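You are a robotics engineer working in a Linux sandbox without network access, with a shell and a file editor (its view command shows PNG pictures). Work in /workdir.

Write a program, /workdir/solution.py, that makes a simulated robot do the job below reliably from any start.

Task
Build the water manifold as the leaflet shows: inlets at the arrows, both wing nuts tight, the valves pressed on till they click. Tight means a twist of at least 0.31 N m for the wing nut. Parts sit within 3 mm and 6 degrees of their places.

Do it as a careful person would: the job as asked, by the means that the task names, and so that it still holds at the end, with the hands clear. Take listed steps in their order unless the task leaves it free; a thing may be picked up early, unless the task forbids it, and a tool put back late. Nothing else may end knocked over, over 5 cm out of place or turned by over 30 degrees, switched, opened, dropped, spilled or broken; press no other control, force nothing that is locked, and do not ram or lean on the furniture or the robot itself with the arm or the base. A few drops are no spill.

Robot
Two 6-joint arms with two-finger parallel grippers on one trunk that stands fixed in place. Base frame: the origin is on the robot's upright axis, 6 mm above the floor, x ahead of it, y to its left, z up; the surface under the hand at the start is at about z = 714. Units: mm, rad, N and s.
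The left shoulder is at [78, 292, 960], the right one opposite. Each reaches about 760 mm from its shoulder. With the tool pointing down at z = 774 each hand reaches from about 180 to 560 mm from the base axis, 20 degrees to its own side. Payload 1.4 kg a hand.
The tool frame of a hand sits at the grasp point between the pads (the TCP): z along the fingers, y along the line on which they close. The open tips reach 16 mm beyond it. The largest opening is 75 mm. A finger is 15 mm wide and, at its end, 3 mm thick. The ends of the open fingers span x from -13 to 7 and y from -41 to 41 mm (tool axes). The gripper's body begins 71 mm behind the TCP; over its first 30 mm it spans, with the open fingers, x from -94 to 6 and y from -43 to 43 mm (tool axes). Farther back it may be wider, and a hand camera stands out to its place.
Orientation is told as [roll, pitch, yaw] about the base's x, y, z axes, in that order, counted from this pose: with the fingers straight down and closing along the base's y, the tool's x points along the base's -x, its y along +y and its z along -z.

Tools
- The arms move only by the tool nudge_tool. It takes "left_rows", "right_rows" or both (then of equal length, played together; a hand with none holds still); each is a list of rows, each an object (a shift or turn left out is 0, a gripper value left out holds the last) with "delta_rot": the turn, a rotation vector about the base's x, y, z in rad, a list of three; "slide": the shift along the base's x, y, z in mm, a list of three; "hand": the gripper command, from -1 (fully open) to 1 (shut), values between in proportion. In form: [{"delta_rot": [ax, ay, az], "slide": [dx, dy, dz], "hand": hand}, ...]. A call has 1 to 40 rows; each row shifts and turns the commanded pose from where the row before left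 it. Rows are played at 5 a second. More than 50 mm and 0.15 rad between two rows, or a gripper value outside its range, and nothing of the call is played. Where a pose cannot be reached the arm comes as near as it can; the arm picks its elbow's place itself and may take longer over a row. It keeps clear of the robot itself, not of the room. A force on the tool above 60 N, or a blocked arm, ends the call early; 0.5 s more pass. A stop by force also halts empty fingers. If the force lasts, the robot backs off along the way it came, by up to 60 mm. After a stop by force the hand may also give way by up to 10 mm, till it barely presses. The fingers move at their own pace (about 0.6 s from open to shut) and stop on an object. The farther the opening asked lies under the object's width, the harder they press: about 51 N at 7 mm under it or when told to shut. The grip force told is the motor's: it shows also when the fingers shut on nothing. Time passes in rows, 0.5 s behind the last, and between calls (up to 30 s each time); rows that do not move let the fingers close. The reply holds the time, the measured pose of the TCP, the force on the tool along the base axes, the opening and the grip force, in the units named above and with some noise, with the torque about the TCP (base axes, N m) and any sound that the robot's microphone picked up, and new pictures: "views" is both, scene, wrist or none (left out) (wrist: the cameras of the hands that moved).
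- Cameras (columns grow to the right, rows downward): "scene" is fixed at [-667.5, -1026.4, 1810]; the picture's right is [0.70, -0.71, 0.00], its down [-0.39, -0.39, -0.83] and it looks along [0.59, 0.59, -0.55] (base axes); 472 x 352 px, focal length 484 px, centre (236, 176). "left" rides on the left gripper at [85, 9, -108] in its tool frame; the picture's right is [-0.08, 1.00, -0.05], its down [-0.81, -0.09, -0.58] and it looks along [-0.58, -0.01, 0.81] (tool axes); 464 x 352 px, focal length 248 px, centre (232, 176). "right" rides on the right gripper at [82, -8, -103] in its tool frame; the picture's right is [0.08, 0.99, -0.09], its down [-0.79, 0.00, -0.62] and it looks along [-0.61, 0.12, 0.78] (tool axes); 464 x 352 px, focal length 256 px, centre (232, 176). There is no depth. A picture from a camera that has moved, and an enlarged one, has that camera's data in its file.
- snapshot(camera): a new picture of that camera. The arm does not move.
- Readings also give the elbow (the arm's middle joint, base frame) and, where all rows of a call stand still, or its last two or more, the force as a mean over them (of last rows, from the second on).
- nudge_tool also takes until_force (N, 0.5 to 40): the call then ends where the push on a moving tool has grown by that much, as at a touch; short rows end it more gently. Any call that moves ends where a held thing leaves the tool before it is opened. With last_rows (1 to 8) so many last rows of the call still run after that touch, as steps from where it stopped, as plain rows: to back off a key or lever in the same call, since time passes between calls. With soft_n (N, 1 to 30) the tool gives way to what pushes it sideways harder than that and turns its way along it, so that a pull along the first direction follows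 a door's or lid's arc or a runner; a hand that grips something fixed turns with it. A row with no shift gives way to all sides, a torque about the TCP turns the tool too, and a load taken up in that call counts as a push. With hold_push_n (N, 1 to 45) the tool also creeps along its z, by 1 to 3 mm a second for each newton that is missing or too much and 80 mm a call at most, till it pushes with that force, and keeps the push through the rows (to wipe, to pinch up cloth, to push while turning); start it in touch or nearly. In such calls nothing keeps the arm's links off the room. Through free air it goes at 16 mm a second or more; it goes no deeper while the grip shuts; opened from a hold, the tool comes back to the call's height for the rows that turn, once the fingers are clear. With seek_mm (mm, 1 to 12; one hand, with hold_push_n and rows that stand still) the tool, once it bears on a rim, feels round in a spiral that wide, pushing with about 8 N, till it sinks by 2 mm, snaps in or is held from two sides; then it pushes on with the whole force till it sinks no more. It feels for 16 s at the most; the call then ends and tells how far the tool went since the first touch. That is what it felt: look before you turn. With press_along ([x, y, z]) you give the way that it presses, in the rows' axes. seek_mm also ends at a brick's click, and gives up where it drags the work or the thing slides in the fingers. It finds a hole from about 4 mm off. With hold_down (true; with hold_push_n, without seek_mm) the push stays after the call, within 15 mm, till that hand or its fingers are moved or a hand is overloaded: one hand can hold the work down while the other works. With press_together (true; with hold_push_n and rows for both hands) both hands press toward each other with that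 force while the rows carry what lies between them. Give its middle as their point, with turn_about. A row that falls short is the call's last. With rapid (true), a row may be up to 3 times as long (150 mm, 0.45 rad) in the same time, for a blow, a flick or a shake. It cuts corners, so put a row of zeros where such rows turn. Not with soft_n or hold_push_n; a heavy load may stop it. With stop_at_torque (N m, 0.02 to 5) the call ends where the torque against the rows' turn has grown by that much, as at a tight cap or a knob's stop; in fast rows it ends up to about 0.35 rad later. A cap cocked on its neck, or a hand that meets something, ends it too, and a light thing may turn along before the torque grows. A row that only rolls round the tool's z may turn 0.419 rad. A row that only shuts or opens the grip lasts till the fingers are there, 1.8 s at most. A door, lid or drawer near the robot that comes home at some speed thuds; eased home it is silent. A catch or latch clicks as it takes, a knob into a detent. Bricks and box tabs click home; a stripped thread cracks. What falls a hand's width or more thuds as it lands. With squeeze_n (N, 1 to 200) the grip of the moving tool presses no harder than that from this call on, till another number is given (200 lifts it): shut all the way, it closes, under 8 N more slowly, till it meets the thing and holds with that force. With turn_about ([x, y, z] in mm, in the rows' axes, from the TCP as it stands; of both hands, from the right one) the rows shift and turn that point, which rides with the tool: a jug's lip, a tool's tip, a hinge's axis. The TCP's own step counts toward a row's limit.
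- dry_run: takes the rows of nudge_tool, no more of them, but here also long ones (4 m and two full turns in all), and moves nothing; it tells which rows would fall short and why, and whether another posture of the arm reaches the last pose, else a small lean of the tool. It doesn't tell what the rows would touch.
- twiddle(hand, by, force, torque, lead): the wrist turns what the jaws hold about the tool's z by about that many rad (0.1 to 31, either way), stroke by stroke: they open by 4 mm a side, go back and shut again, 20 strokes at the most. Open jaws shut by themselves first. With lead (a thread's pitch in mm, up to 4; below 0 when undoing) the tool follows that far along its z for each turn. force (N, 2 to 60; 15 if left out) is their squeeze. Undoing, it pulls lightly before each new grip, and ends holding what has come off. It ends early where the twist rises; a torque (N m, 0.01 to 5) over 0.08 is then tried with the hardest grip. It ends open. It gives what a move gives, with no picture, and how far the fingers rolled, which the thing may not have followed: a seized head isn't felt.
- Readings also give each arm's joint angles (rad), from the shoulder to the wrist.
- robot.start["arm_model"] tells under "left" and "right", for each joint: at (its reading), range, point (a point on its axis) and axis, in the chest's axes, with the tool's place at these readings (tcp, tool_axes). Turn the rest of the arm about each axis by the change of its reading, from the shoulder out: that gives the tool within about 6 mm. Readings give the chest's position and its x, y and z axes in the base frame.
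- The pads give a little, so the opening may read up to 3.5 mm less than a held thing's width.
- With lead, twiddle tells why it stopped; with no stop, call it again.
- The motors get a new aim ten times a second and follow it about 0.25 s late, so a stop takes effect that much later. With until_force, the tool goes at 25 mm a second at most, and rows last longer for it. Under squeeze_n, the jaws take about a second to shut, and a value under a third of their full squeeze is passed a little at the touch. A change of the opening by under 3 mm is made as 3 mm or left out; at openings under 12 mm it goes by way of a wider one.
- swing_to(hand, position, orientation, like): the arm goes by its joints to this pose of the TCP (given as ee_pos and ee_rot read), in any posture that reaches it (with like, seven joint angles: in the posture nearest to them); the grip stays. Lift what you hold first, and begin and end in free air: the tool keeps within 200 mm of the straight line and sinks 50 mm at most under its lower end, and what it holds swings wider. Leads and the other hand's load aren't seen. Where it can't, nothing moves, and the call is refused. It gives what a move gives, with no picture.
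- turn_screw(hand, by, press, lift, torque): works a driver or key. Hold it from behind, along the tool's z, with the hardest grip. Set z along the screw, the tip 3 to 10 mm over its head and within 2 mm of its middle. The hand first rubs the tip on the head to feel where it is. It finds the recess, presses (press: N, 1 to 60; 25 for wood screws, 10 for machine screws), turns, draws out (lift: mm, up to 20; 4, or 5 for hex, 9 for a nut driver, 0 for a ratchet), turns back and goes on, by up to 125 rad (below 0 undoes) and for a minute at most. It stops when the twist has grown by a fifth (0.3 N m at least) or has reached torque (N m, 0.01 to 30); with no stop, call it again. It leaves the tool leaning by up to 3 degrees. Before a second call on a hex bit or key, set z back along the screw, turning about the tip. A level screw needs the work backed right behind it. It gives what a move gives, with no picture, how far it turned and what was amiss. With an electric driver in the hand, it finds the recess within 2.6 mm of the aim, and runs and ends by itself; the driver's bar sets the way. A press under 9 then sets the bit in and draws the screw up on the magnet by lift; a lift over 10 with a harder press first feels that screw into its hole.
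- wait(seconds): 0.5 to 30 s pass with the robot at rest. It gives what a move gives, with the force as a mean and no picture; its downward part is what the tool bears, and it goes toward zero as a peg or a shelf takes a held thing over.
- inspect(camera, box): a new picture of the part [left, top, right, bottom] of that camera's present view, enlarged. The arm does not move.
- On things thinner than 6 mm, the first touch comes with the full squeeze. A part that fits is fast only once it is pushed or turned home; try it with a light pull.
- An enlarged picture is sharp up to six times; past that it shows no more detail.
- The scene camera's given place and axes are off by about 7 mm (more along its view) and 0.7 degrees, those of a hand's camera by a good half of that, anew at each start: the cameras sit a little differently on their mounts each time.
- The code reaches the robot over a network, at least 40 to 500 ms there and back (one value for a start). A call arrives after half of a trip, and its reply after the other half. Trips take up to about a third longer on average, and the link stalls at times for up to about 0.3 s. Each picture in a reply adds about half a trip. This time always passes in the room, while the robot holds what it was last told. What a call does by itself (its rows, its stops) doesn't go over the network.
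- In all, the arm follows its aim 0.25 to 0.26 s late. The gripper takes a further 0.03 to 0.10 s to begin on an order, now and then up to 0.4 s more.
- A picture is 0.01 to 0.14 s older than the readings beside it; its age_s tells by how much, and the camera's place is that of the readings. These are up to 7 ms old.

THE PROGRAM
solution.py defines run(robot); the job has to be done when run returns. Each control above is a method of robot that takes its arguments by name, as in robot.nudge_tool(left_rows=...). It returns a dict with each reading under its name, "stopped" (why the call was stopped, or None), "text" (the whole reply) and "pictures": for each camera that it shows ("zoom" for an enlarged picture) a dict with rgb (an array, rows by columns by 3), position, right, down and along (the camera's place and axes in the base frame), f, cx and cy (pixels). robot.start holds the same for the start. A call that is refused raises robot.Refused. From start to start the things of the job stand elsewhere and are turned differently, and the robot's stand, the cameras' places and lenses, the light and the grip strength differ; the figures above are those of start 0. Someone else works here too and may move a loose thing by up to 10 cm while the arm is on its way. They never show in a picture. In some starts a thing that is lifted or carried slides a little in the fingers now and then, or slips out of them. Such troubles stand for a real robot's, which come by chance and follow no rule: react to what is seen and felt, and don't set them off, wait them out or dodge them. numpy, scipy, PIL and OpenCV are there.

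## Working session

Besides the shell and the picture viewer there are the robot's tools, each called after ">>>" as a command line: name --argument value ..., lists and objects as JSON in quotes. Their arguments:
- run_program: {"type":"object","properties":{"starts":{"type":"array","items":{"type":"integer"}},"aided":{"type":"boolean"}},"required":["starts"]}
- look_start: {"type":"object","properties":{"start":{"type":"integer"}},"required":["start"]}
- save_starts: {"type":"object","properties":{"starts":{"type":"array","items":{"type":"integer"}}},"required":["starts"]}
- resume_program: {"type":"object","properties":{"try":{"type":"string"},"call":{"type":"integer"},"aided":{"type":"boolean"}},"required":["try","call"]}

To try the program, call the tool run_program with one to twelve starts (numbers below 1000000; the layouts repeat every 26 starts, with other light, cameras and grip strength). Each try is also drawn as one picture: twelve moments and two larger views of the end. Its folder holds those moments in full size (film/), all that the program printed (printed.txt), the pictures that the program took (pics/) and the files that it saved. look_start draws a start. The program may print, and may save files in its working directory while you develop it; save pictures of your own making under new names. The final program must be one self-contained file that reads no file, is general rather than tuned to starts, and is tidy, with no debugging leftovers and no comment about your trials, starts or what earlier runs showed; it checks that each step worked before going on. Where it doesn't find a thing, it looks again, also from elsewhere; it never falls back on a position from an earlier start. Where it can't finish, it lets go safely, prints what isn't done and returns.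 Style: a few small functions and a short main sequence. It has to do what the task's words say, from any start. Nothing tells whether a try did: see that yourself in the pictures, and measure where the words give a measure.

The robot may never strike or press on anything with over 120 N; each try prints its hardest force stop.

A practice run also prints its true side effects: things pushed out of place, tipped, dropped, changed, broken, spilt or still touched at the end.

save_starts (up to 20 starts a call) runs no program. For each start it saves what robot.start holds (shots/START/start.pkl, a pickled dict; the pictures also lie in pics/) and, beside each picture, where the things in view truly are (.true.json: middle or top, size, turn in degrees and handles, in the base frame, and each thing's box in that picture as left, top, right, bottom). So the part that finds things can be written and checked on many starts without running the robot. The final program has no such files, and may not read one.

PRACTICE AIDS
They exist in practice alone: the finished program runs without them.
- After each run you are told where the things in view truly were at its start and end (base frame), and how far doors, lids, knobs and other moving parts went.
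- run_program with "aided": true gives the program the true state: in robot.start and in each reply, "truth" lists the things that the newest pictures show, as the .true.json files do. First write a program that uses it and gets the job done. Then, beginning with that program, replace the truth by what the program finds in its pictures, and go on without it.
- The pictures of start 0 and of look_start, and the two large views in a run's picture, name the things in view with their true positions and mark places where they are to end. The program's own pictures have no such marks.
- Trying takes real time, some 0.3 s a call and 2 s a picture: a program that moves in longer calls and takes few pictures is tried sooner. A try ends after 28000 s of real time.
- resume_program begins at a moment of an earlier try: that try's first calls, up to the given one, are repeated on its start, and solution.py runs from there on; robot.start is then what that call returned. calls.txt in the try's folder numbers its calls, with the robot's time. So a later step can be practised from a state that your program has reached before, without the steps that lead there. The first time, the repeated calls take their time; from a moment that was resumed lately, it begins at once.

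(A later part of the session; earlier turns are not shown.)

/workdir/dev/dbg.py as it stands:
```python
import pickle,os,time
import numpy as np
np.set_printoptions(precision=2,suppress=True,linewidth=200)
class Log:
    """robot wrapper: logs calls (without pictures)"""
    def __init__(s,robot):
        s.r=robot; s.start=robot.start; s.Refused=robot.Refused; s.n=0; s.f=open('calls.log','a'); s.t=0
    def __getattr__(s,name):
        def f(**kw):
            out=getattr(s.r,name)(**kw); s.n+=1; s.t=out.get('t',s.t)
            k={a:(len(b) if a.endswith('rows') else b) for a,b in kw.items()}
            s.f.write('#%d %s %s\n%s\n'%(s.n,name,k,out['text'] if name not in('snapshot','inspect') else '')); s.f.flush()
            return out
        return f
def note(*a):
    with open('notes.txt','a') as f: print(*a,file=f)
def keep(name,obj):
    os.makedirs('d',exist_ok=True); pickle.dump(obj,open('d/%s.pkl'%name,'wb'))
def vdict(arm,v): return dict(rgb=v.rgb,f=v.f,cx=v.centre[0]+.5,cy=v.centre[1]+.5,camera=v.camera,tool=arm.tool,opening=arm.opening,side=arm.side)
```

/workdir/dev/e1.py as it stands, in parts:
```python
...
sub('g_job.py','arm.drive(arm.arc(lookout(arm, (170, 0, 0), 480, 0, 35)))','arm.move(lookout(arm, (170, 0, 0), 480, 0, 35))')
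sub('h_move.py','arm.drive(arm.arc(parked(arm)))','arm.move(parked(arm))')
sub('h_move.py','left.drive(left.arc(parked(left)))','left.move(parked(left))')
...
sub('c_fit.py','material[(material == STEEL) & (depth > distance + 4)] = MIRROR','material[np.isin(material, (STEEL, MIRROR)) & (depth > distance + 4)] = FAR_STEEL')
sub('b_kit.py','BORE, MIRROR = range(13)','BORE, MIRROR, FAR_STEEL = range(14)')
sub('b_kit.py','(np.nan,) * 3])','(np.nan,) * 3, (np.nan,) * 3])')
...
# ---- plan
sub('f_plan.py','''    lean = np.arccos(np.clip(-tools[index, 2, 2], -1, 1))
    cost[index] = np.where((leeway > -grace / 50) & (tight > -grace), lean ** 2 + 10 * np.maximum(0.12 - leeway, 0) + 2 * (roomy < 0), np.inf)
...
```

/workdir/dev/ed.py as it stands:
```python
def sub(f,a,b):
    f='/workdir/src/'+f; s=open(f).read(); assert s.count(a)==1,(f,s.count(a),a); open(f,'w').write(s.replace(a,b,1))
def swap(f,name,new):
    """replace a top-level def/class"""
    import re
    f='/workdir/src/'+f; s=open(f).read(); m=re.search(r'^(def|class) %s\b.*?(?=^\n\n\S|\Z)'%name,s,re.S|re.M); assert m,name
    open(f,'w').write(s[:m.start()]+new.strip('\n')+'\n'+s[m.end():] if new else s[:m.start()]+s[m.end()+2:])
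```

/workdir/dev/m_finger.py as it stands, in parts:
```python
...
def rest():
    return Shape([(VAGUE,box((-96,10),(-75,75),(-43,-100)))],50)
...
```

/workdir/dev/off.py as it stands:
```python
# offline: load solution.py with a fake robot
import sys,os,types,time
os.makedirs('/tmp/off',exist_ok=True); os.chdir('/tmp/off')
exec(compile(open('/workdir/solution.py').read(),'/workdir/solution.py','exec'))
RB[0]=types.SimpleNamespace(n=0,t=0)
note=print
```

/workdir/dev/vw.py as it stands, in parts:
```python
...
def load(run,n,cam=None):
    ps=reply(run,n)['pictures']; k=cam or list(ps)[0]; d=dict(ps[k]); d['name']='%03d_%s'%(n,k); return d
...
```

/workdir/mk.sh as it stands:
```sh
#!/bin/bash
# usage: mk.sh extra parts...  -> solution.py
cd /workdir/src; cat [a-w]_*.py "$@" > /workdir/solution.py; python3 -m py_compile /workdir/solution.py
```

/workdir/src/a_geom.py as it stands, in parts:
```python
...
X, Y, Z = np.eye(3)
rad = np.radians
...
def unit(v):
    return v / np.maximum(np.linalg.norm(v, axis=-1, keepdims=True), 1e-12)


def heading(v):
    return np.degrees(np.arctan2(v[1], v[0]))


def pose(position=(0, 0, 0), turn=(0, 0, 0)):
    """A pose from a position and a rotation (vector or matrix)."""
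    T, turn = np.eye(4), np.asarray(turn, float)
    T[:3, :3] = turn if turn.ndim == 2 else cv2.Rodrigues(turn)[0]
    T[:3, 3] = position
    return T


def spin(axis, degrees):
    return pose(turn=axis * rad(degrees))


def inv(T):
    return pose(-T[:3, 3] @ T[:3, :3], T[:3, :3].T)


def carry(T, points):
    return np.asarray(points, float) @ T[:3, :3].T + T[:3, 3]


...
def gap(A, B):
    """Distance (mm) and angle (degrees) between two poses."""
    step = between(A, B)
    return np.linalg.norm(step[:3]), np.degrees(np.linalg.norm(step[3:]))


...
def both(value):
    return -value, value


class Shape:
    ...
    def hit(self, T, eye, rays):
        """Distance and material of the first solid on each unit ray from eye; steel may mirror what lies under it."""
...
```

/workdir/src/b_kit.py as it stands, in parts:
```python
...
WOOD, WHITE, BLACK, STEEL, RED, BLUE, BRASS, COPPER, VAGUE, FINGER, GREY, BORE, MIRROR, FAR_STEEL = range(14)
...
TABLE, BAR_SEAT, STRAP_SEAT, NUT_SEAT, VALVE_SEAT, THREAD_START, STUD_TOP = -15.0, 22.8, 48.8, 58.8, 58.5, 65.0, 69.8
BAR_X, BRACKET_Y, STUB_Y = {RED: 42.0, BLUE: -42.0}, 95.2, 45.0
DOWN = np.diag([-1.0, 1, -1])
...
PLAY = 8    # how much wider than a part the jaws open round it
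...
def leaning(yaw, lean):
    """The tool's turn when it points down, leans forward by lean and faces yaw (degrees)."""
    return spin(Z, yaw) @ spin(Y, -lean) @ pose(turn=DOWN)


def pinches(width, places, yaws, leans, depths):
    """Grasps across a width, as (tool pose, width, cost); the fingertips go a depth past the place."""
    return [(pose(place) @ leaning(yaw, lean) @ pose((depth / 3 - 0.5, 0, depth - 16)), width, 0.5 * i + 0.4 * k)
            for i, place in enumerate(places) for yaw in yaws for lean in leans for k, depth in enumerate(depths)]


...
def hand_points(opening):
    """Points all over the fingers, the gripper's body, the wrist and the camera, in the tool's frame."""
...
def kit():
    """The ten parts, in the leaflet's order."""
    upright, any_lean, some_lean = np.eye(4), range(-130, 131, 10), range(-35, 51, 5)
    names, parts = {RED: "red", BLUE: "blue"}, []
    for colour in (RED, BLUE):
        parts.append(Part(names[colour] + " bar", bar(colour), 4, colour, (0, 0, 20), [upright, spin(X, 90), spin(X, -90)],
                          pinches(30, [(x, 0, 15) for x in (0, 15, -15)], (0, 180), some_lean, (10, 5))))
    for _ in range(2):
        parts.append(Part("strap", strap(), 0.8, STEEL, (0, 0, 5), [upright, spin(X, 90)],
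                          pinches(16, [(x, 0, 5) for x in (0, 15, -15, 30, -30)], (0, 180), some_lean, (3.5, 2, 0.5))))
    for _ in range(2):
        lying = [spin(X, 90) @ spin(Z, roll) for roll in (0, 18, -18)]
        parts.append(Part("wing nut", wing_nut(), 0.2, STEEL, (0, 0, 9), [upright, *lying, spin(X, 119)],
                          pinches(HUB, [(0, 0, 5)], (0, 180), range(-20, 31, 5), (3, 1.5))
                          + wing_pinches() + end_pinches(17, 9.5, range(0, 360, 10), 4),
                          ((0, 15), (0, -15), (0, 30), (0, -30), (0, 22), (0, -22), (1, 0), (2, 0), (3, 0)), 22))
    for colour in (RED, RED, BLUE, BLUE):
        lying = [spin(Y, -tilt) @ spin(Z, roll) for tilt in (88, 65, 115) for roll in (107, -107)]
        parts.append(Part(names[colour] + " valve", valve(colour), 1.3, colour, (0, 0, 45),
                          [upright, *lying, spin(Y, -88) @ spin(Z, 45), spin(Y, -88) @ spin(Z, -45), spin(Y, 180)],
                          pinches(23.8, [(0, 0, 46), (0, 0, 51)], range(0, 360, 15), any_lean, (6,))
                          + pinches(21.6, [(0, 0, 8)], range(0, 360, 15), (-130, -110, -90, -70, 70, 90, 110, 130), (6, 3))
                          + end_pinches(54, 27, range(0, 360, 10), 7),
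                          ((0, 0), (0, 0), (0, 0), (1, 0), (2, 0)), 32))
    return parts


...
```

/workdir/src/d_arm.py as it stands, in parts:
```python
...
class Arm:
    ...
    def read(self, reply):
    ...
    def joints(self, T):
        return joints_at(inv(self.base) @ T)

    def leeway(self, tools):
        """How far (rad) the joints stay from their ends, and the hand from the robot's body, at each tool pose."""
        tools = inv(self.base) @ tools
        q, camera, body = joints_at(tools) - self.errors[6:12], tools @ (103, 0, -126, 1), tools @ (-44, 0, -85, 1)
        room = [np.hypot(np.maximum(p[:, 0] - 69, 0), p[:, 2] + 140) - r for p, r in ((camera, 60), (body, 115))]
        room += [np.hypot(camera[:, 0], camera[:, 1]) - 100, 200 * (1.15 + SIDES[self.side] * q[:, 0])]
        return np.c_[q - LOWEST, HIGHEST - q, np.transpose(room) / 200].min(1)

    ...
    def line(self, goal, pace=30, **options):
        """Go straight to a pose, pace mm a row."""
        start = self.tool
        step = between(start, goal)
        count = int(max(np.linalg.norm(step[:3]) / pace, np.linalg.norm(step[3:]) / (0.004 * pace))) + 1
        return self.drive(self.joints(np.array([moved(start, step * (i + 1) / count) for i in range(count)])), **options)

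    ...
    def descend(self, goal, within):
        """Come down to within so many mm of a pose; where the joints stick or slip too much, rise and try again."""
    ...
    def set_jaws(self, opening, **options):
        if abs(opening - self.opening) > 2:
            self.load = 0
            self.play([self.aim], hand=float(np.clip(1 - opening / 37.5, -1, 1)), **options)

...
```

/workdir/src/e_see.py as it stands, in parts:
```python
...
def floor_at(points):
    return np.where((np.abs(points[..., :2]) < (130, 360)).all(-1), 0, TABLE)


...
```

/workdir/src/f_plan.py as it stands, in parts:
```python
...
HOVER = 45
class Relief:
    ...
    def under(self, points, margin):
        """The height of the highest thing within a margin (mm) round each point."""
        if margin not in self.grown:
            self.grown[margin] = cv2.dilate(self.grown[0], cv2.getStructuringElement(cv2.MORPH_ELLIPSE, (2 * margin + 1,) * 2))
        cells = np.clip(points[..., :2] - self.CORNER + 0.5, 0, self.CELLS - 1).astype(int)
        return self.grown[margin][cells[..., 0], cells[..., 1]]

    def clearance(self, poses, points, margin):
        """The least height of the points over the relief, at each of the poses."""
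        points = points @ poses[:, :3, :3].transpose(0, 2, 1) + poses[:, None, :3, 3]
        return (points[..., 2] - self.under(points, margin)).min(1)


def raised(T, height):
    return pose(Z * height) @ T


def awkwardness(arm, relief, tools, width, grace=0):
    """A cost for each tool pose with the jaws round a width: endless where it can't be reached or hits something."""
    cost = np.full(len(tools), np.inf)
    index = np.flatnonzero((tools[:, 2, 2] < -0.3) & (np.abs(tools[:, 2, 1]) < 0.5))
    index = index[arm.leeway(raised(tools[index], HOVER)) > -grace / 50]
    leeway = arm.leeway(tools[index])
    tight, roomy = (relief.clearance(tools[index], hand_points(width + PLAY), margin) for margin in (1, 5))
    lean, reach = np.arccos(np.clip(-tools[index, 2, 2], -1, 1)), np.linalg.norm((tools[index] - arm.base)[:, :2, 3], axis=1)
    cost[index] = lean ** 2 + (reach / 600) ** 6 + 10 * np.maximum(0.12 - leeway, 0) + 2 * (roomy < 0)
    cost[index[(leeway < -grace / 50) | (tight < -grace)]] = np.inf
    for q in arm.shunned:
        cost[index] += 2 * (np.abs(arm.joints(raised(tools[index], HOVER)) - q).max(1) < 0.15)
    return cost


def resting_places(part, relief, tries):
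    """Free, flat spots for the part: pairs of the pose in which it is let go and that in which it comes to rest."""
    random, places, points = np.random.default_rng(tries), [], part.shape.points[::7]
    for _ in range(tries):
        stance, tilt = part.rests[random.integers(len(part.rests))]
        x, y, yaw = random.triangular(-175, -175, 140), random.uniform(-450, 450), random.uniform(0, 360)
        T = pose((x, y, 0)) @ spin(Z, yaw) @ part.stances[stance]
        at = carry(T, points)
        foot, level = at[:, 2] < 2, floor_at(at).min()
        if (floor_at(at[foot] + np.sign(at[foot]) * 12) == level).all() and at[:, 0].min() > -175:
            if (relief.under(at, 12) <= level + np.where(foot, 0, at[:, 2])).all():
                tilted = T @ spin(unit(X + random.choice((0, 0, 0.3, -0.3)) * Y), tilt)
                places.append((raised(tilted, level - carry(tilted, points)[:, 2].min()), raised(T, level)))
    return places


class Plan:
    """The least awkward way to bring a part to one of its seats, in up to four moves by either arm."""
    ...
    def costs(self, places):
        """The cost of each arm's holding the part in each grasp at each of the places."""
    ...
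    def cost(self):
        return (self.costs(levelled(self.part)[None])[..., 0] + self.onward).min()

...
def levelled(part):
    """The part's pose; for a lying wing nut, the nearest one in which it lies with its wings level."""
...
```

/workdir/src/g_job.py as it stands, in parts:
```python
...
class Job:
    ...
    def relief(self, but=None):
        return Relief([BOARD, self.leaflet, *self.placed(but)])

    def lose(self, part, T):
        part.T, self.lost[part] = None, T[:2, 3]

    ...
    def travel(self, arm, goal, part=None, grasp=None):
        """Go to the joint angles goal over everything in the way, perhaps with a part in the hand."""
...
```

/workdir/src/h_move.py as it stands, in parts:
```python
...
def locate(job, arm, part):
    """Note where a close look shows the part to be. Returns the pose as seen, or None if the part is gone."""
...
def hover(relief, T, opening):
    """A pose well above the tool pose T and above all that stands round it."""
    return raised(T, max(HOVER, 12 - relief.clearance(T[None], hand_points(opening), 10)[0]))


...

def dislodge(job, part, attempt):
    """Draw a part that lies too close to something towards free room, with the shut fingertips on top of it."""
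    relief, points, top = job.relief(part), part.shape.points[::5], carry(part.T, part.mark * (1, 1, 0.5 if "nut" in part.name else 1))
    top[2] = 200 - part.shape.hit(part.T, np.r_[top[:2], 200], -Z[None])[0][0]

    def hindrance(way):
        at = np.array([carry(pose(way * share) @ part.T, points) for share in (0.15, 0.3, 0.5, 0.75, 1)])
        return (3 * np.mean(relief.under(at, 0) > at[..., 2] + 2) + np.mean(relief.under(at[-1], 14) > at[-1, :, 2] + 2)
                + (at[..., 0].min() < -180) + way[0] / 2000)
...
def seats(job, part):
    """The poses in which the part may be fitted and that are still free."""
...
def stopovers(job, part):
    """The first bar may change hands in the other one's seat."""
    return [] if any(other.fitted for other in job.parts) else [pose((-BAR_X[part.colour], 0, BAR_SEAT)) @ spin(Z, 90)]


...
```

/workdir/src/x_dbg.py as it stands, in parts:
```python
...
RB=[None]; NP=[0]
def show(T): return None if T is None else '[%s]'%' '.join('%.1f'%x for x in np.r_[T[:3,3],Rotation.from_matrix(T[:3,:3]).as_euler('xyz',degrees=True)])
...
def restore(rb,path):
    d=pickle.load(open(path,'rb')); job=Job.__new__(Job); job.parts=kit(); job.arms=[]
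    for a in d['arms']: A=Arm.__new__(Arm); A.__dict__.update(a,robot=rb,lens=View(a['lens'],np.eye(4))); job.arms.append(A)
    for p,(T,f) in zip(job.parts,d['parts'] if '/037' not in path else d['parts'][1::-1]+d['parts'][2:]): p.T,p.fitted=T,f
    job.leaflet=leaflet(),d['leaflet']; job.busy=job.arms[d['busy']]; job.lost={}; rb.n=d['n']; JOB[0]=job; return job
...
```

View /workdir/runs/037_start6/film.png

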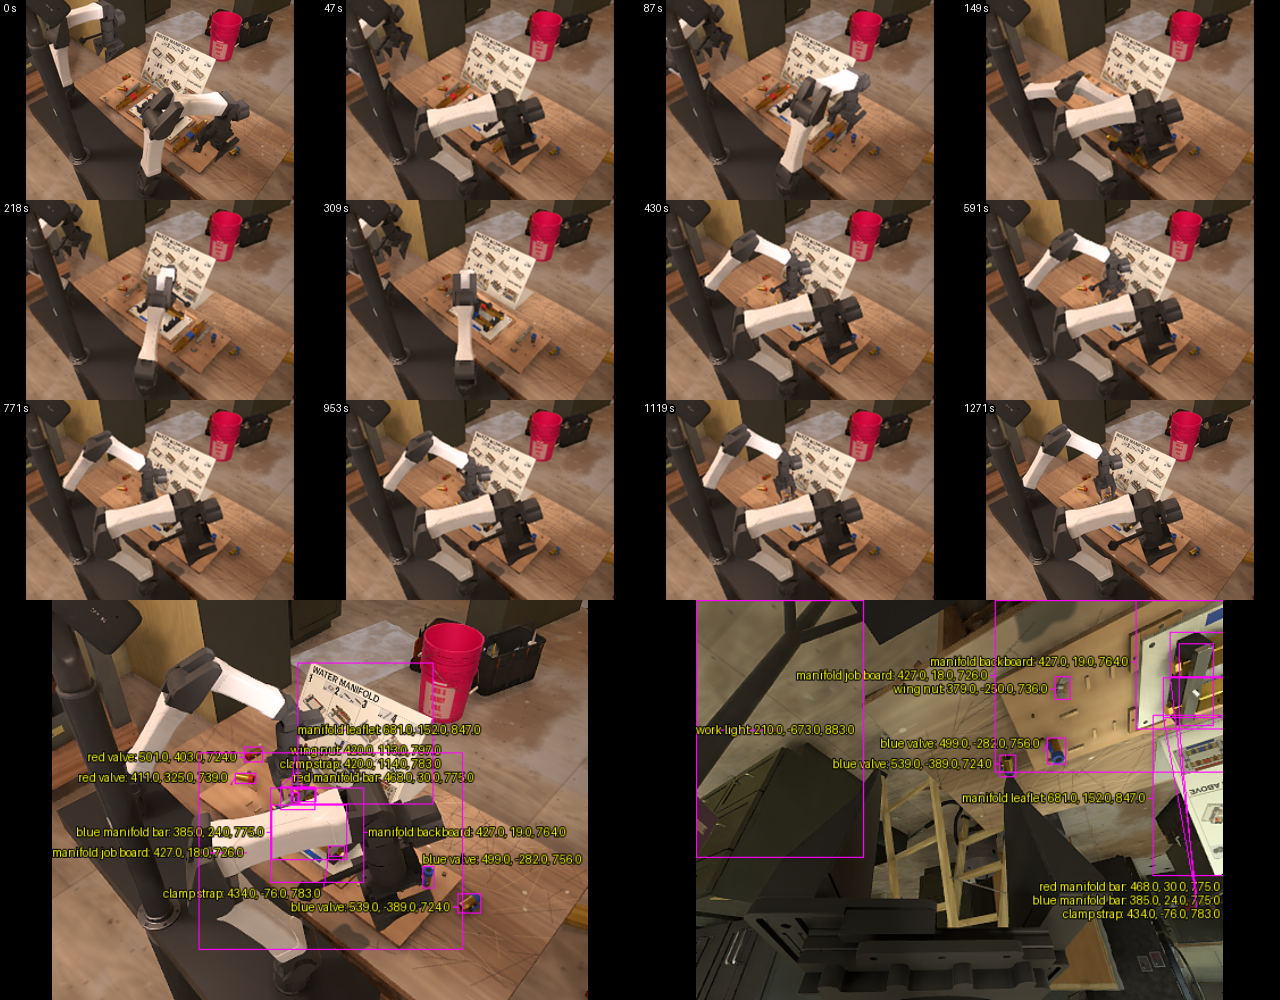

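```bash
cd /workdir/dev && cat > t10.py <<'EOF'
exec(open('off.py').read()); say=lambda *a:0
np.set_printoptions(precision=2,suppress=True,linewidth=160)
for s,xy in ((1,(100,404)),(3,(168,-372)),(5,(48,-264)),(5,(172,-280)),(7,(61,424)),(7,(134,-380)),(9,(116,-336)),(11,(-32,367)),(12,(144,334))):
    job=restore(RB[0],'/workdir/runs/037_start%d/d/cp_0.pkl'%s)
    p=min([p for p in job.parts if p.T is not None],key=lambda p:np.linalg.norm(p.T[:2,3]-xy))
    for o in job.parts[:2]: o.T=seats(job,o)[0]
    arm=job.arms[int(xy[1]<0)]; relief=job.relief(p); T=levelled(p)
    tools=T@p.grasps
    ori=(tools[:,2,2]<-0.3)&(np.abs(tools[:,2,1])<0.5)
    hv=arm.leeway(raised(tools,HOVER)); lw=arm.leeway(tools)
    cl=np.array([relief.clearance(t[None],hand_points(w+PLAY),1)[0] for t,w in zip(tools,p.widths)])
    ok=ori&(hv>0)&(lw>0)
    print(s,p.name,show(T),'reach %.0f'%np.linalg.norm((T-arm.base)[:2,3]),'hd %.0f'%heading((T-arm.base)[:2,3]),'axis %.0f'%heading(T[:3,2]),'ori',ori.sum(),'reach',ok.sum(),'clear',(ori&(cl>0)).sum(),'both',(ok&(cl>0)).sum(),'best cl',cl[ok].max() if ok.any() else None,'best lw',np.minimum(hv,lw)[ori&(cl>0)].max() if (ori&(cl>0)).any() else None)
EOF
python3 t10.py; python3 - <<'EOF'
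import pickle,numpy as np
d=pickle.load(open('/workdir/shots/0/start.pkl','rb'))
print(d['arm_model']['left']['range'],d['arm_model']['left']['at'])
EOF
```

```text
1 red valve [100.4 404.3 -4.2 86.6 -63.7 -49.2] reach 504 hd -0 axis -142 ori 240 reach 61 clear 27 both 4 best cl 5.107187384660879 best lw 0.8424732658118372
3 blue valve [168.0 -371.8 -4.3 -86.9 16.0 -17.3] reach 672 hd -5 axis 72 ori 157 reach 2 clear 48 both 0 best cl -98.89834907788114 best lw -0.2636875945216911
5 strap [47.9 -263.7 1.9 -2.5 -1.4 14.4] reach 507 hd -6 axis 133 ori 540 reach 145 clear 68 both 0 best cl -0.15760095495480542 best lw -0.26050389387888556
5 blue valve [171.8 -280.2 -4.3 -85.2 -36.8 149.9] reach 632 hd -6 axis -117 ori 140 reach 31 clear 21 both 1 best cl 0.1867952607527137 best lw 0.0950431826689867
7 red valve [61.4 423.7 -4.3 -87.6 18.1 113.0] reach 501 hd 2 axis -158 ori 159 reach 53 clear 57 both 23 best cl 5.388634769457077 best lw 0.9970091287357639
7 blue valve [134.3 -380.2 -4.3 87.8 16.8 -93.4] reach 671 hd -16 axis 177 ori 157 reach 15 clear 18 both 0 best cl -12.151253697379664 best lw -0.26239367796484847
9 blue valve [116.0 -336.3 19.1 115.2 2.7 117.0] reach 593 hd -6 axis 26 ori 107 reach 2 clear 44 both 0 best cl -2.818138882121332 best lw -0.25465771415831695
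11 wing nut [-32.6 366.8 -7.6 90.0 0.0 -151.9] reach 330 hd 21 axis 118 ori 94 reach 65 clear 0 both 0 best cl -7.60077877151076 best lw None
12 red valve [143.7 333.6 -2.2 -87.1 -40.1 175.2] reach 487 hd 2 axis -93 ori 142 reach 76 clear 12 both 3 best cl 4.354241517094017 best lw 0.9867914228341366
[[-2.58309, 3.01942], [-1.53589, 2.05949], [0.0, 0.0], [0.03491, 3.05433], [-1.53589, 1.53589], [0.03491, 3.10669], [-2.05949, 2.05949]] [0.38903, 0.02967, 0.0, 1.62281, 1.48946, 1.5701, 0.38048]
```

```bash
cd /workdir/dev && cat > t10.py <<'EOF'
exec(open('off.py').read()); say=lambda *a:0
np.set_printoptions(precision=2,suppress=True,linewidth=160)
for s,xy in ((7,(61,424)),(1,(100,404)),(12,(144,334))):
    job=restore(RB[0],'/workdir/runs/037_start%d/d/cp_0.pkl'%s)
    p=min([p for p in job.parts if p.T is not None],key=lambda p:np.linalg.norm(p.T[:2,3]-xy))
    for o in job.parts[:6]: o.T=seats(job,o)[0]; o.fitted=True
    t=time.time(); pl=Plan(job.arms,p,job.relief(p),seats(job,p),[],200)
    print(s,len(p.grasps),len(pl.places),np.isfinite(pl.left).sum(),np.sort(pl.left)[[2,10,50,100,150]],pl.cost(),time.time()-t)
    c=pl.costs(pl.places[:2]); c[:, -p.grasps[:, 2, 2] < np.cos(rad(p.slant))]=np.inf
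    print(np.isfinite(c).sum(1),c.min(1))
    c=pl.costs(p.T[None])[...,0]
    for a,i in np.argwhere(np.isfinite(c))[:6]: print('  ',a,show(p.grasps[i]),p.widths[i],c[a,i],pl.onward[a,i])
EOF
python3 t10.py
```

```text
7 1174 952 200 [4.29 4.34 4.69 7.58 8.69] 9.120245624763381 2.4955267906188965
[[ 0  0]
 [10  0]] [[ inf  inf]
 [0.97  inf]]
   0 [-4.0 -6.9 52.3 180.0 -60.0 60.0] 23.8 0.45987253238649517 8.660373092376886
   0 [-5.0 -8.7 52.5 -120.0 -90.0 0.0] 23.8 0.7320961425763831 9.42318262475567
   0 [-4.8 -8.3 54.2 -180.0 -80.0 60.0] 23.8 0.7440718948815899 9.440045970046297
   0 [-4.4 -7.7 55.8 180.0 -70.0 60.0] 23.8 0.8162859233471944 9.516781923008095
   0 [-4.0 -6.9 57.3 180.0 -60.0 60.0] 23.8 0.9488134810922815 9.160373092376886
   0 [-2.5 -9.3 54.2 180.0 -80.0 75.0] 23.8 0.7017713293579808 9.388774944372019
1 1174 1039 199 [3.65 3.67 3.83 4.44 9.08] inf 2.441131830215454
[[ 0  7]
 [39 13]] [[ inf 0.99]
 [0.51 0.83]]
   0 [11.6 3.1 12.9 -180.0 -70.0 -165.0] 21.6 0.8575225697814176 inf
   0 [8.7 5.0 9.5 30.0 -90.0 0.0] 21.6 0.3240163285467524 inf
   0 [10.4 6.0 12.9 180.0 -70.0 -150.0] 21.6 0.81727015408916 inf
   0 [9.2 9.2 8.5 45.0 -90.0 0.0] 21.6 0.8215614268106084 inf
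12 1174 1053 199 [3.24 3.24 3.25 3.28 7.53] inf 2.420471668243408
[[26 81]
 [81 32]] [[0.58 0.24]
 [0.24 0.48]]
   0 [8.1 -4.4 27.0 -90.0 0.0 50.0] 54.0 4.300335915354778 inf
   0 [8.7 -2.9 27.0 -90.0 0.0 60.0] 54.0 4.385771448337561 inf
   0 [9.1 -1.4 27.0 -90.0 0.0 70.0] 54.0 4.532641349794984 inf<sys>:0: UserWarning: Gimbal lock detected. Setting third angle to zero since it is not possible to uniquely determine all angles.
```

```bash
cd /workdir && ls shots/1 shots/1/pics; python3 - <<'EOF'
import json,glob
for s in (1,27,53,3,29):
    d=json.load(open(glob.glob('/workdir/shots/%d/pics/*scene*.true.json'%s)[0]))
    L=d if isinstance(d,list) else d['things']
    print(s,[(t['name'][-9:],[round(v) for v in t.get('middle',t.get('top'))]) for t in L if any(k in t['name'] for k in('valve','nut','strap','backb'))])
EOF
```

```text
shots/1:
pics
start.pkl

shots/1/pics:
000_left.json
000_left.png
000_left.true.json
000_right.json
000_right.png
000_right.true.json
000_scene.json
000_scene.png
000_scene.true.jsonTraceback (most recent call last):
  File "<stdin>", line 5, in <module>
TypeError: 'NoneType' object is not iterable
```

```bash
cd /workdir && head -c 600 shots/1/pics/000_scene.true.json | tr -d ' \n'; python3 - <<'EOF'
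import json,glob
print()
for s in (1,27,53,3,29):
    d=json.load(open(glob.glob('/workdir/shots/%d/pics/*scene*.true.json'%s)[0]))
    L=d if isinstance(d,list) else d['things']
    print(s,[(t['name'][-9:],[round(v) for v in [x for x in t.values() if isinstance(x,list)][0]]) for t in L if any(k in t['name'] for k in('valve','nut','strap','backb'))])
EOF
```

```text
{"time_s":0.0,"things":[{"name":"redmanifoldbar","centre":[489.0,123.0,750.0],"size":[254.0,30.0,47.0],"yaw":-177.0,"tilt":0,"foot_top_z":[727.0,774.0],"box":[173,180,215,211]},{"name":"bluemanifoldbar","centre":[512.0,-286.0,750.0],"size":[254.0,30.0,47.0],"yaw":-177.0,"tilt":0,"foot_top_z":[727.0,774.0],"box":[239,132,290,159]},{"name":"clampstrap","centre":[530.0,195.0,740.0],"size":[16.0,136.0,10.0],"yaw":81.0,"tilt":0,"foot_top_z":[735.0,745.0],"box":[166,190,190,213]},{"name":"clampstrap","centre":[560.0,-341.
1 [('amp strap', [530, 195, 740]), ('amp strap', [560, -341, 740]), ('wing nut', [422, 320, 719]), ('wing nut', [393, -363, 734]), ('red valve', [504, 277, 736]), ('red valve', [561, 306, 725]), ('lue valve', [552, -384, 754]), ('lue valve', [610, -380, 754])]
27 [('amp strap', [530, 195, 740]), ('amp strap', [560, -341, 740]), ('wing nut', [422, 320, 719]), ('wing nut', [393, -363, 734]), ('red valve', [504, 277, 736]), ('red valve', [560, 306, 725]), ('lue valve', [552, -384, 754]), ('lue valve', [610, -380, 754])]
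53 [('amp strap', [530, 195, 740]), ('amp strap', [560, -341, 740]), ('wing nut', [422, 320, 719]), ('wing nut', [393, -363, 734]), ('red valve', [503, 277, 736]), ('red valve', [551, 314, 728]), ('lue valve', [552, -384, 754]), ('lue valve', [610, -380, 754])]
3 [('amp strap', [531, 322, 749]), ('amp strap', [601, -193, 749]), ('wing nut', [416, 373, 743]), ('wing nut', [529, -248, 743]), ('red valve', [538, 442, 731]), ('red valve', [586, 451, 738]), ('lue valve', [603, -230, 763]), ('lue valve', [746, -266, 731])]
29 [('amp strap', [531, 322, 749]), ('amp strap', [601, -193, 749]), ('wing nut', [416, 373, 743]), ('wing nut', [529, -248, 743]), ('red valve', [538, 442, 731]), ('red valve', [585, 449, 739]), ('lue valve', [603, -230, 763]), ('lue valve', [744, -260, 731]), ('backboard', [533, 60, 771])]
```

```bash
cd /workdir/dev && python3 - <<'EOF'
from ed import *
swap('f_plan.py','resting_places','''
def resting_places(part, relief, tries):
    """Free, flat spots for the part: pairs of the pose in which it is let go and that in which it comes to rest."""
    random, places, points = np.random.default_rng(tries), [], part.shape.points[::7]
    for _ in range(tries):
        stance, tilt = part.rests[random.integers(len(part.rests))]
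        x, y, yaw = random.triangular(-175, -175, 140), random.uniform(-450, 450), 10 * random.integers(36)
        T = pose((x, y, 0)) @ spin(Z, yaw) @ part.stances[stance]
        T[0, 3] += max(TABLE_EDGE + 25 - carry(T, points)[:, 0].min(), 0)
        at = carry(T, points)
        foot, level = at[:, 2] < 2, floor_at(at).min()
        if (floor_at(at[foot] + np.sign(at[foot]) * 12) == level).all():
            if (relief.under(at, 12) <= level + np.where(foot, 0, at[:, 2])).all():
                tilted = T @ spin(unit(X + random.choice((0, 0, 0.3, -0.3)) * Y), tilt)
                places.append((raised(tilted, level - carry(tilted, points)[:, 2].min()), raised(T, level)))
    return places
''')
sub('b_kit.py','BAR_X, BRACKET_Y, STUB_Y = {RED: 42.0, BLUE: -42.0}, 95.2, 45.0','BAR_X, BRACKET_Y, STUB_Y, TABLE_EDGE = {RED: 42.0, BLUE: -42.0}, 95.2, 45.0, -200.0')
sub('b_kit.py','''        lying = [spin(Y, -tilt) @ spin(Z, roll) for tilt in (88, 65, 115) for roll in (107, -107)]
''','''        lying = [spin(Y, -tilt) @ spin(Z, side * roll) for tilt, roll in ((88, 107), (88, 55), (65, 107), (115, 107))
                 for side in both(1)]
''')
sub('b_kit.py','''[upright, *lying, spin(Y, -88) @ spin(Z, 45), spin(Y, -88) @ spin(Z, -45), spin(Y, 180)],''','''[upright, *lying, spin(Y, -88), spin(Y, 180)],''')
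sub('b_kit.py','''pinches(21.6, [(0, 0, 8)], range(0, 360, 15), (-130, -110, -90, -70, 70, 90, 110, 130), (6, 3))''','''pinches(21.6, [(0, 0, 30), (0, 0, 8)], range(0, 360, 15), (-130, -110, -90, -70, 70, 90, 110, 130), (6, 3))''')
sub('b_kit.py','((0, 0), (0, 0), (0, 0), (1, 0), (2, 0)), 32))','[(stance, 0) for stance in (0, 0, 0, 0, 0, 1, 2, 3, 4, 9)], 32))')
sub('f_plan.py','(np.abs(tools[:, 2, 1]) < 0.5))','(np.abs(tools[:, 2, 1]) < (0.5 if width > 0 else 0.8)))')
swap('h_move.py','dislodge','''
def way_out(part, relief, rank):
    """One of the best ways to draw the part 30 mm: clear of other things and towards the robot."""
    def hindrance(way):
        at = np.array([carry(pose(way * share) @ part.T, part.shape.points[::5]) for share in (0.15, 0.3, 0.5, 0.75, 1)])
        return (3 * np.mean(relief.under(at, 0) > at[..., 2] + 2) + np.mean(relief.under(at[-1], 14) > at[-1, :, 2] + 2)
                + (at[..., 0].min() < TABLE_EDGE + 20) + way[0] * max(part.T[0, 3], 20) / 20000)

    return sorted((carry(spin(Z, yaw), 30 * X) for yaw in range(0, 360, 30)), key=hindrance)[rank]


def dislodge(job, part, attempt):
    """Draw a part that lies too far off or too close to something into the open, with the shut fingertips on top of it."""
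    relief, top = job.relief(part), carry(part.T, part.mark * (0.5 if part.name == "wing nut" else 1))
    top[2] = 200 - part.shape.hit(part.T, np.r_[top[:2], 200], -Z[None])[0][0]
    way = way_out(part, relief, attempt // 2 % 3)
    tools = pose(top) @ np.array([spin(Z, side) @ spin(Y, -lean) @ leaning(yaw, 0) @ pose(-16 * Z) for side in (-30, 0, 30)
                                  for lean in range(0, 51, 10) for yaw in range(0, 360, 15)])
    costs = np.array([awkwardness(arm, job.relief(), raised(tools, 10), -PLAY) + awkwardness(arm, relief, pose(way) @ tools, -PLAY)
                      for arm in job.arms])
    if costs.min() == np.inf:
        return
    arm, tool = job.arms[costs.min(1).argmin()], tools[costs.min(0).argmin()]
    job.travel(arm, arm.joints(hover(relief, tool, 75)))
    before, seen = part.T, locate(job, arm, part)
    if seen is not None and gap(before, part.T)[0] < 3:
        tool = pose(carry(seen @ inv(before), top) - top) @ tool
        arm.set_jaws(0, squeeze_n=200)
        arm.descend(raised(tool, 5), 1.5)
        arm.line(raised(tool, -6), 2, learn=False)
        arm.line(pose(way) @ raised(tool, -6), 3, learn=False)
        arm.line(hover(relief, arm.tool, 75), 8)
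        arm.set_jaws(75)
        job.lose(part, arm.tool)
''')
EOF
cd .. && ./mk.sh x_dbg.py x_full.py && cd dev && cat > t10.py <<'EOF'
exec(open('off.py').read()); say=lambda *a:0
np.set_printoptions(precision=2,suppress=True,linewidth=160)
import warnings; warnings.simplefilter('ignore')
for s,xy in ((6,(-8,205)),(1,(100,404)),(3,(168,-372)),(5,(48,-264)),(5,(172,-280)),(7,(61,424)),(7,(134,-380)),(9,(116,-336)),(11,(-32,367)),(12,(144,334))):
    job=restore(RB[0],'/workdir/runs/037_start%d/d/cp_0.pkl'%s)
    p=min([p for p in job.parts if p.T is not None],key=lambda p:np.linalg.norm(p.T[:2,3]-xy))
    if s!=6:
      for o in job.parts[:2]: o.T=seats(job,o)[0]; o.fitted=True
    pl=Plan(job.arms,p,job.relief(p),seats(job,p),stopovers(job,p),200)
    print(s,p.name,len(p.grasps),len(pl.places),'%.1f'%pl.cost(),end=' ')
    def tr(arm,goal): f=sys._getframe(1).f_locals; print(f['way'],show(f['tool']),'%.1f'%f['costs'].min(),end=''); raise Trouble
    job.travel=tr
    try: dislodge(job,p,0)
    except Trouble: pass
    print()
EOF
python3 t10.py
```

```text
6 red bar 201 96 7.2 [-25.98 -15.     0.  ] [-8.2 205.6 46.5 -180.0 0.0 150.0] 0.1
1 red valve 1334 1090 10.4 [-15.    25.98   0.  ] [64.9 376.7 24.8 -180.0 0.0 150.0] 0.4
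3 blue valve 1334 1045 inf [-25.98 -15.     0.  ] [171.7 -329.1 22.1 -140.0 0.0 -90.0] 4.6
5 strap 540 344 inf [-30.   0.   0.] [47.8 -263.5 28.0 180.0 0.0 -90.0] 0.6
5 blue valve 1334 982 inf [ -0. -30.   0.] [143.3 -320.1 24.5 -163.9 25.7 -146.3] 2.8
7 red valve 1334 1019 6.8 [ 0. 30.  0.] [19.8 406.7 25.3 -180.0 0.0 150.0] 0.4
7 blue valve 1334 958 inf [-25.98 -15.     0.  ] [82.4 -374.1 23.0 -150.9 7.4 -133.1] 2.8
9 blue valve 1334 1064 inf 
11 wing nut 244 1397 inf [-25.98  15.     0.  ] [-34.7 370.8 16.1 -180.0 0.0 150.0] 0.0
12 red valve 1334 1110 14.1 [15.   25.98  0.  ] [141.4 288.7 27.4 -180.0 0.0 -120.0] 0.6
```

```bash
cd /workdir/dev && python3 - <<'EOF'
from ed import *
swap('h_move.py','dislodge','''
def touches(part):
    """Tool poses that put the shut fingertips on top of the part, those over its middle first."""
    eyes = [np.r_[carry(part.T, part.mark * share)[:2], 200] for share in (0.5, 1, 0.2)]
    turns = np.array([spin(Z, side) @ spin(Y, -lean) @ leaning(yaw, 0) @ pose(-16 * Z)
                      for side in (-30, 0, 30) for lean in range(0, 51, 10) for yaw in range(0, 360, 15)])
    return np.vstack([pose(eye - Z * part.shape.hit(part.T, eye, -Z[None])[0]) @ turns for eye in eyes])


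def dislodge(job, part, attempt):
    """Draw a part that lies too far off or too close to something into the open, with the shut fingertips."""
    relief, tools = job.relief(part), touches(part)
    way = pose(way_out(part, relief, attempt // 2 % 3))
    costs = np.linspace(0, 1, len(tools)) + [awkwardness(arm, job.relief(), raised(tools, 10), -PLAY)
                                             + awkwardness(arm, relief, way @ tools, -PLAY) for arm in job.arms]
    if costs.min() == np.inf:
        return job.lose(part, part.T)
    arm, index, before = job.arms[costs.min(1).argmin()], costs.min(0).argmin(), part.T
    job.travel(arm, arm.joints(hover(relief, tools[index], 75)))
    seen = locate(job, arm, part)
    if seen is not None and gap(before, part.T)[0] < 3:
        tool = raised(touches(part)[index], seen[2, 3] - part.T[2, 3])
        arm.set_jaws(0, squeeze_n=200)
        arm.descend(raised(tool, 5), 1.5)
        arm.line(raised(tool, -6), 2, learn=False)
        arm.line(way @ raised(tool, -6), 3, learn=False)
        arm.line(hover(relief, arm.tool, 75), 8)
        arm.set_jaws(75)
        job.lose(part, arm.tool)
''')
EOF
sed -i "s/print(f\['way'\],show(f\['tool'\])/print(f['way'][:2,3],show(f['tools'][f['index']])/" t10.py; cd .. && ./mk.sh x_dbg.py x_full.py && cd dev && python3 t10.py
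```

```text
6 red bar 201 96 7.2 [-25.98 -15.  ] [-8.2 205.4 46.5 -180.0 0.0 150.0] 0.1
1 red valve 1334 1090 10.4 [-15.    25.98] [64.9 376.7 24.8 -180.0 0.0 150.0] 0.7
3 blue valve 1334 1045 inf [-25.98 -15.  ] [166.1 -345.3 19.8 141.0 9.6 71.6] 4.5
5 strap 540 344 inf [-30.   0.] [47.9 -263.6 28.0 -180.0 0.0 -105.0] 0.6
5 blue valve 1334 982 inf [ -0. -30.] [154.6 -296.1 21.9 -150.9 -7.4 -106.9] 3.0
7 red valve 1334 1019 6.8 [ 0. 30.] [40.6 415.2 23.3 -180.0 0.0 150.0] 0.5
7 blue valve 1334 958 inf [-25.98 -15.  ] [82.4 -374.1 23.0 -150.9 7.4 -133.1] 3.1
9 blue valve 1334 1064 inf [ -0. -30.] [128.9 -327.5 36.4 -160.0 0.0 -90.0] 2.5
11 wing nut 244 1397 inf [-25.98  15.  ] [-34.7 370.8 16.1 -180.0 0.0 150.0] 0.0
12 red valve 1334 1110 14.1 [15.   25.98] [142.5 311.1 25.4 -180.0 0.0 -105.0] 0.6
```

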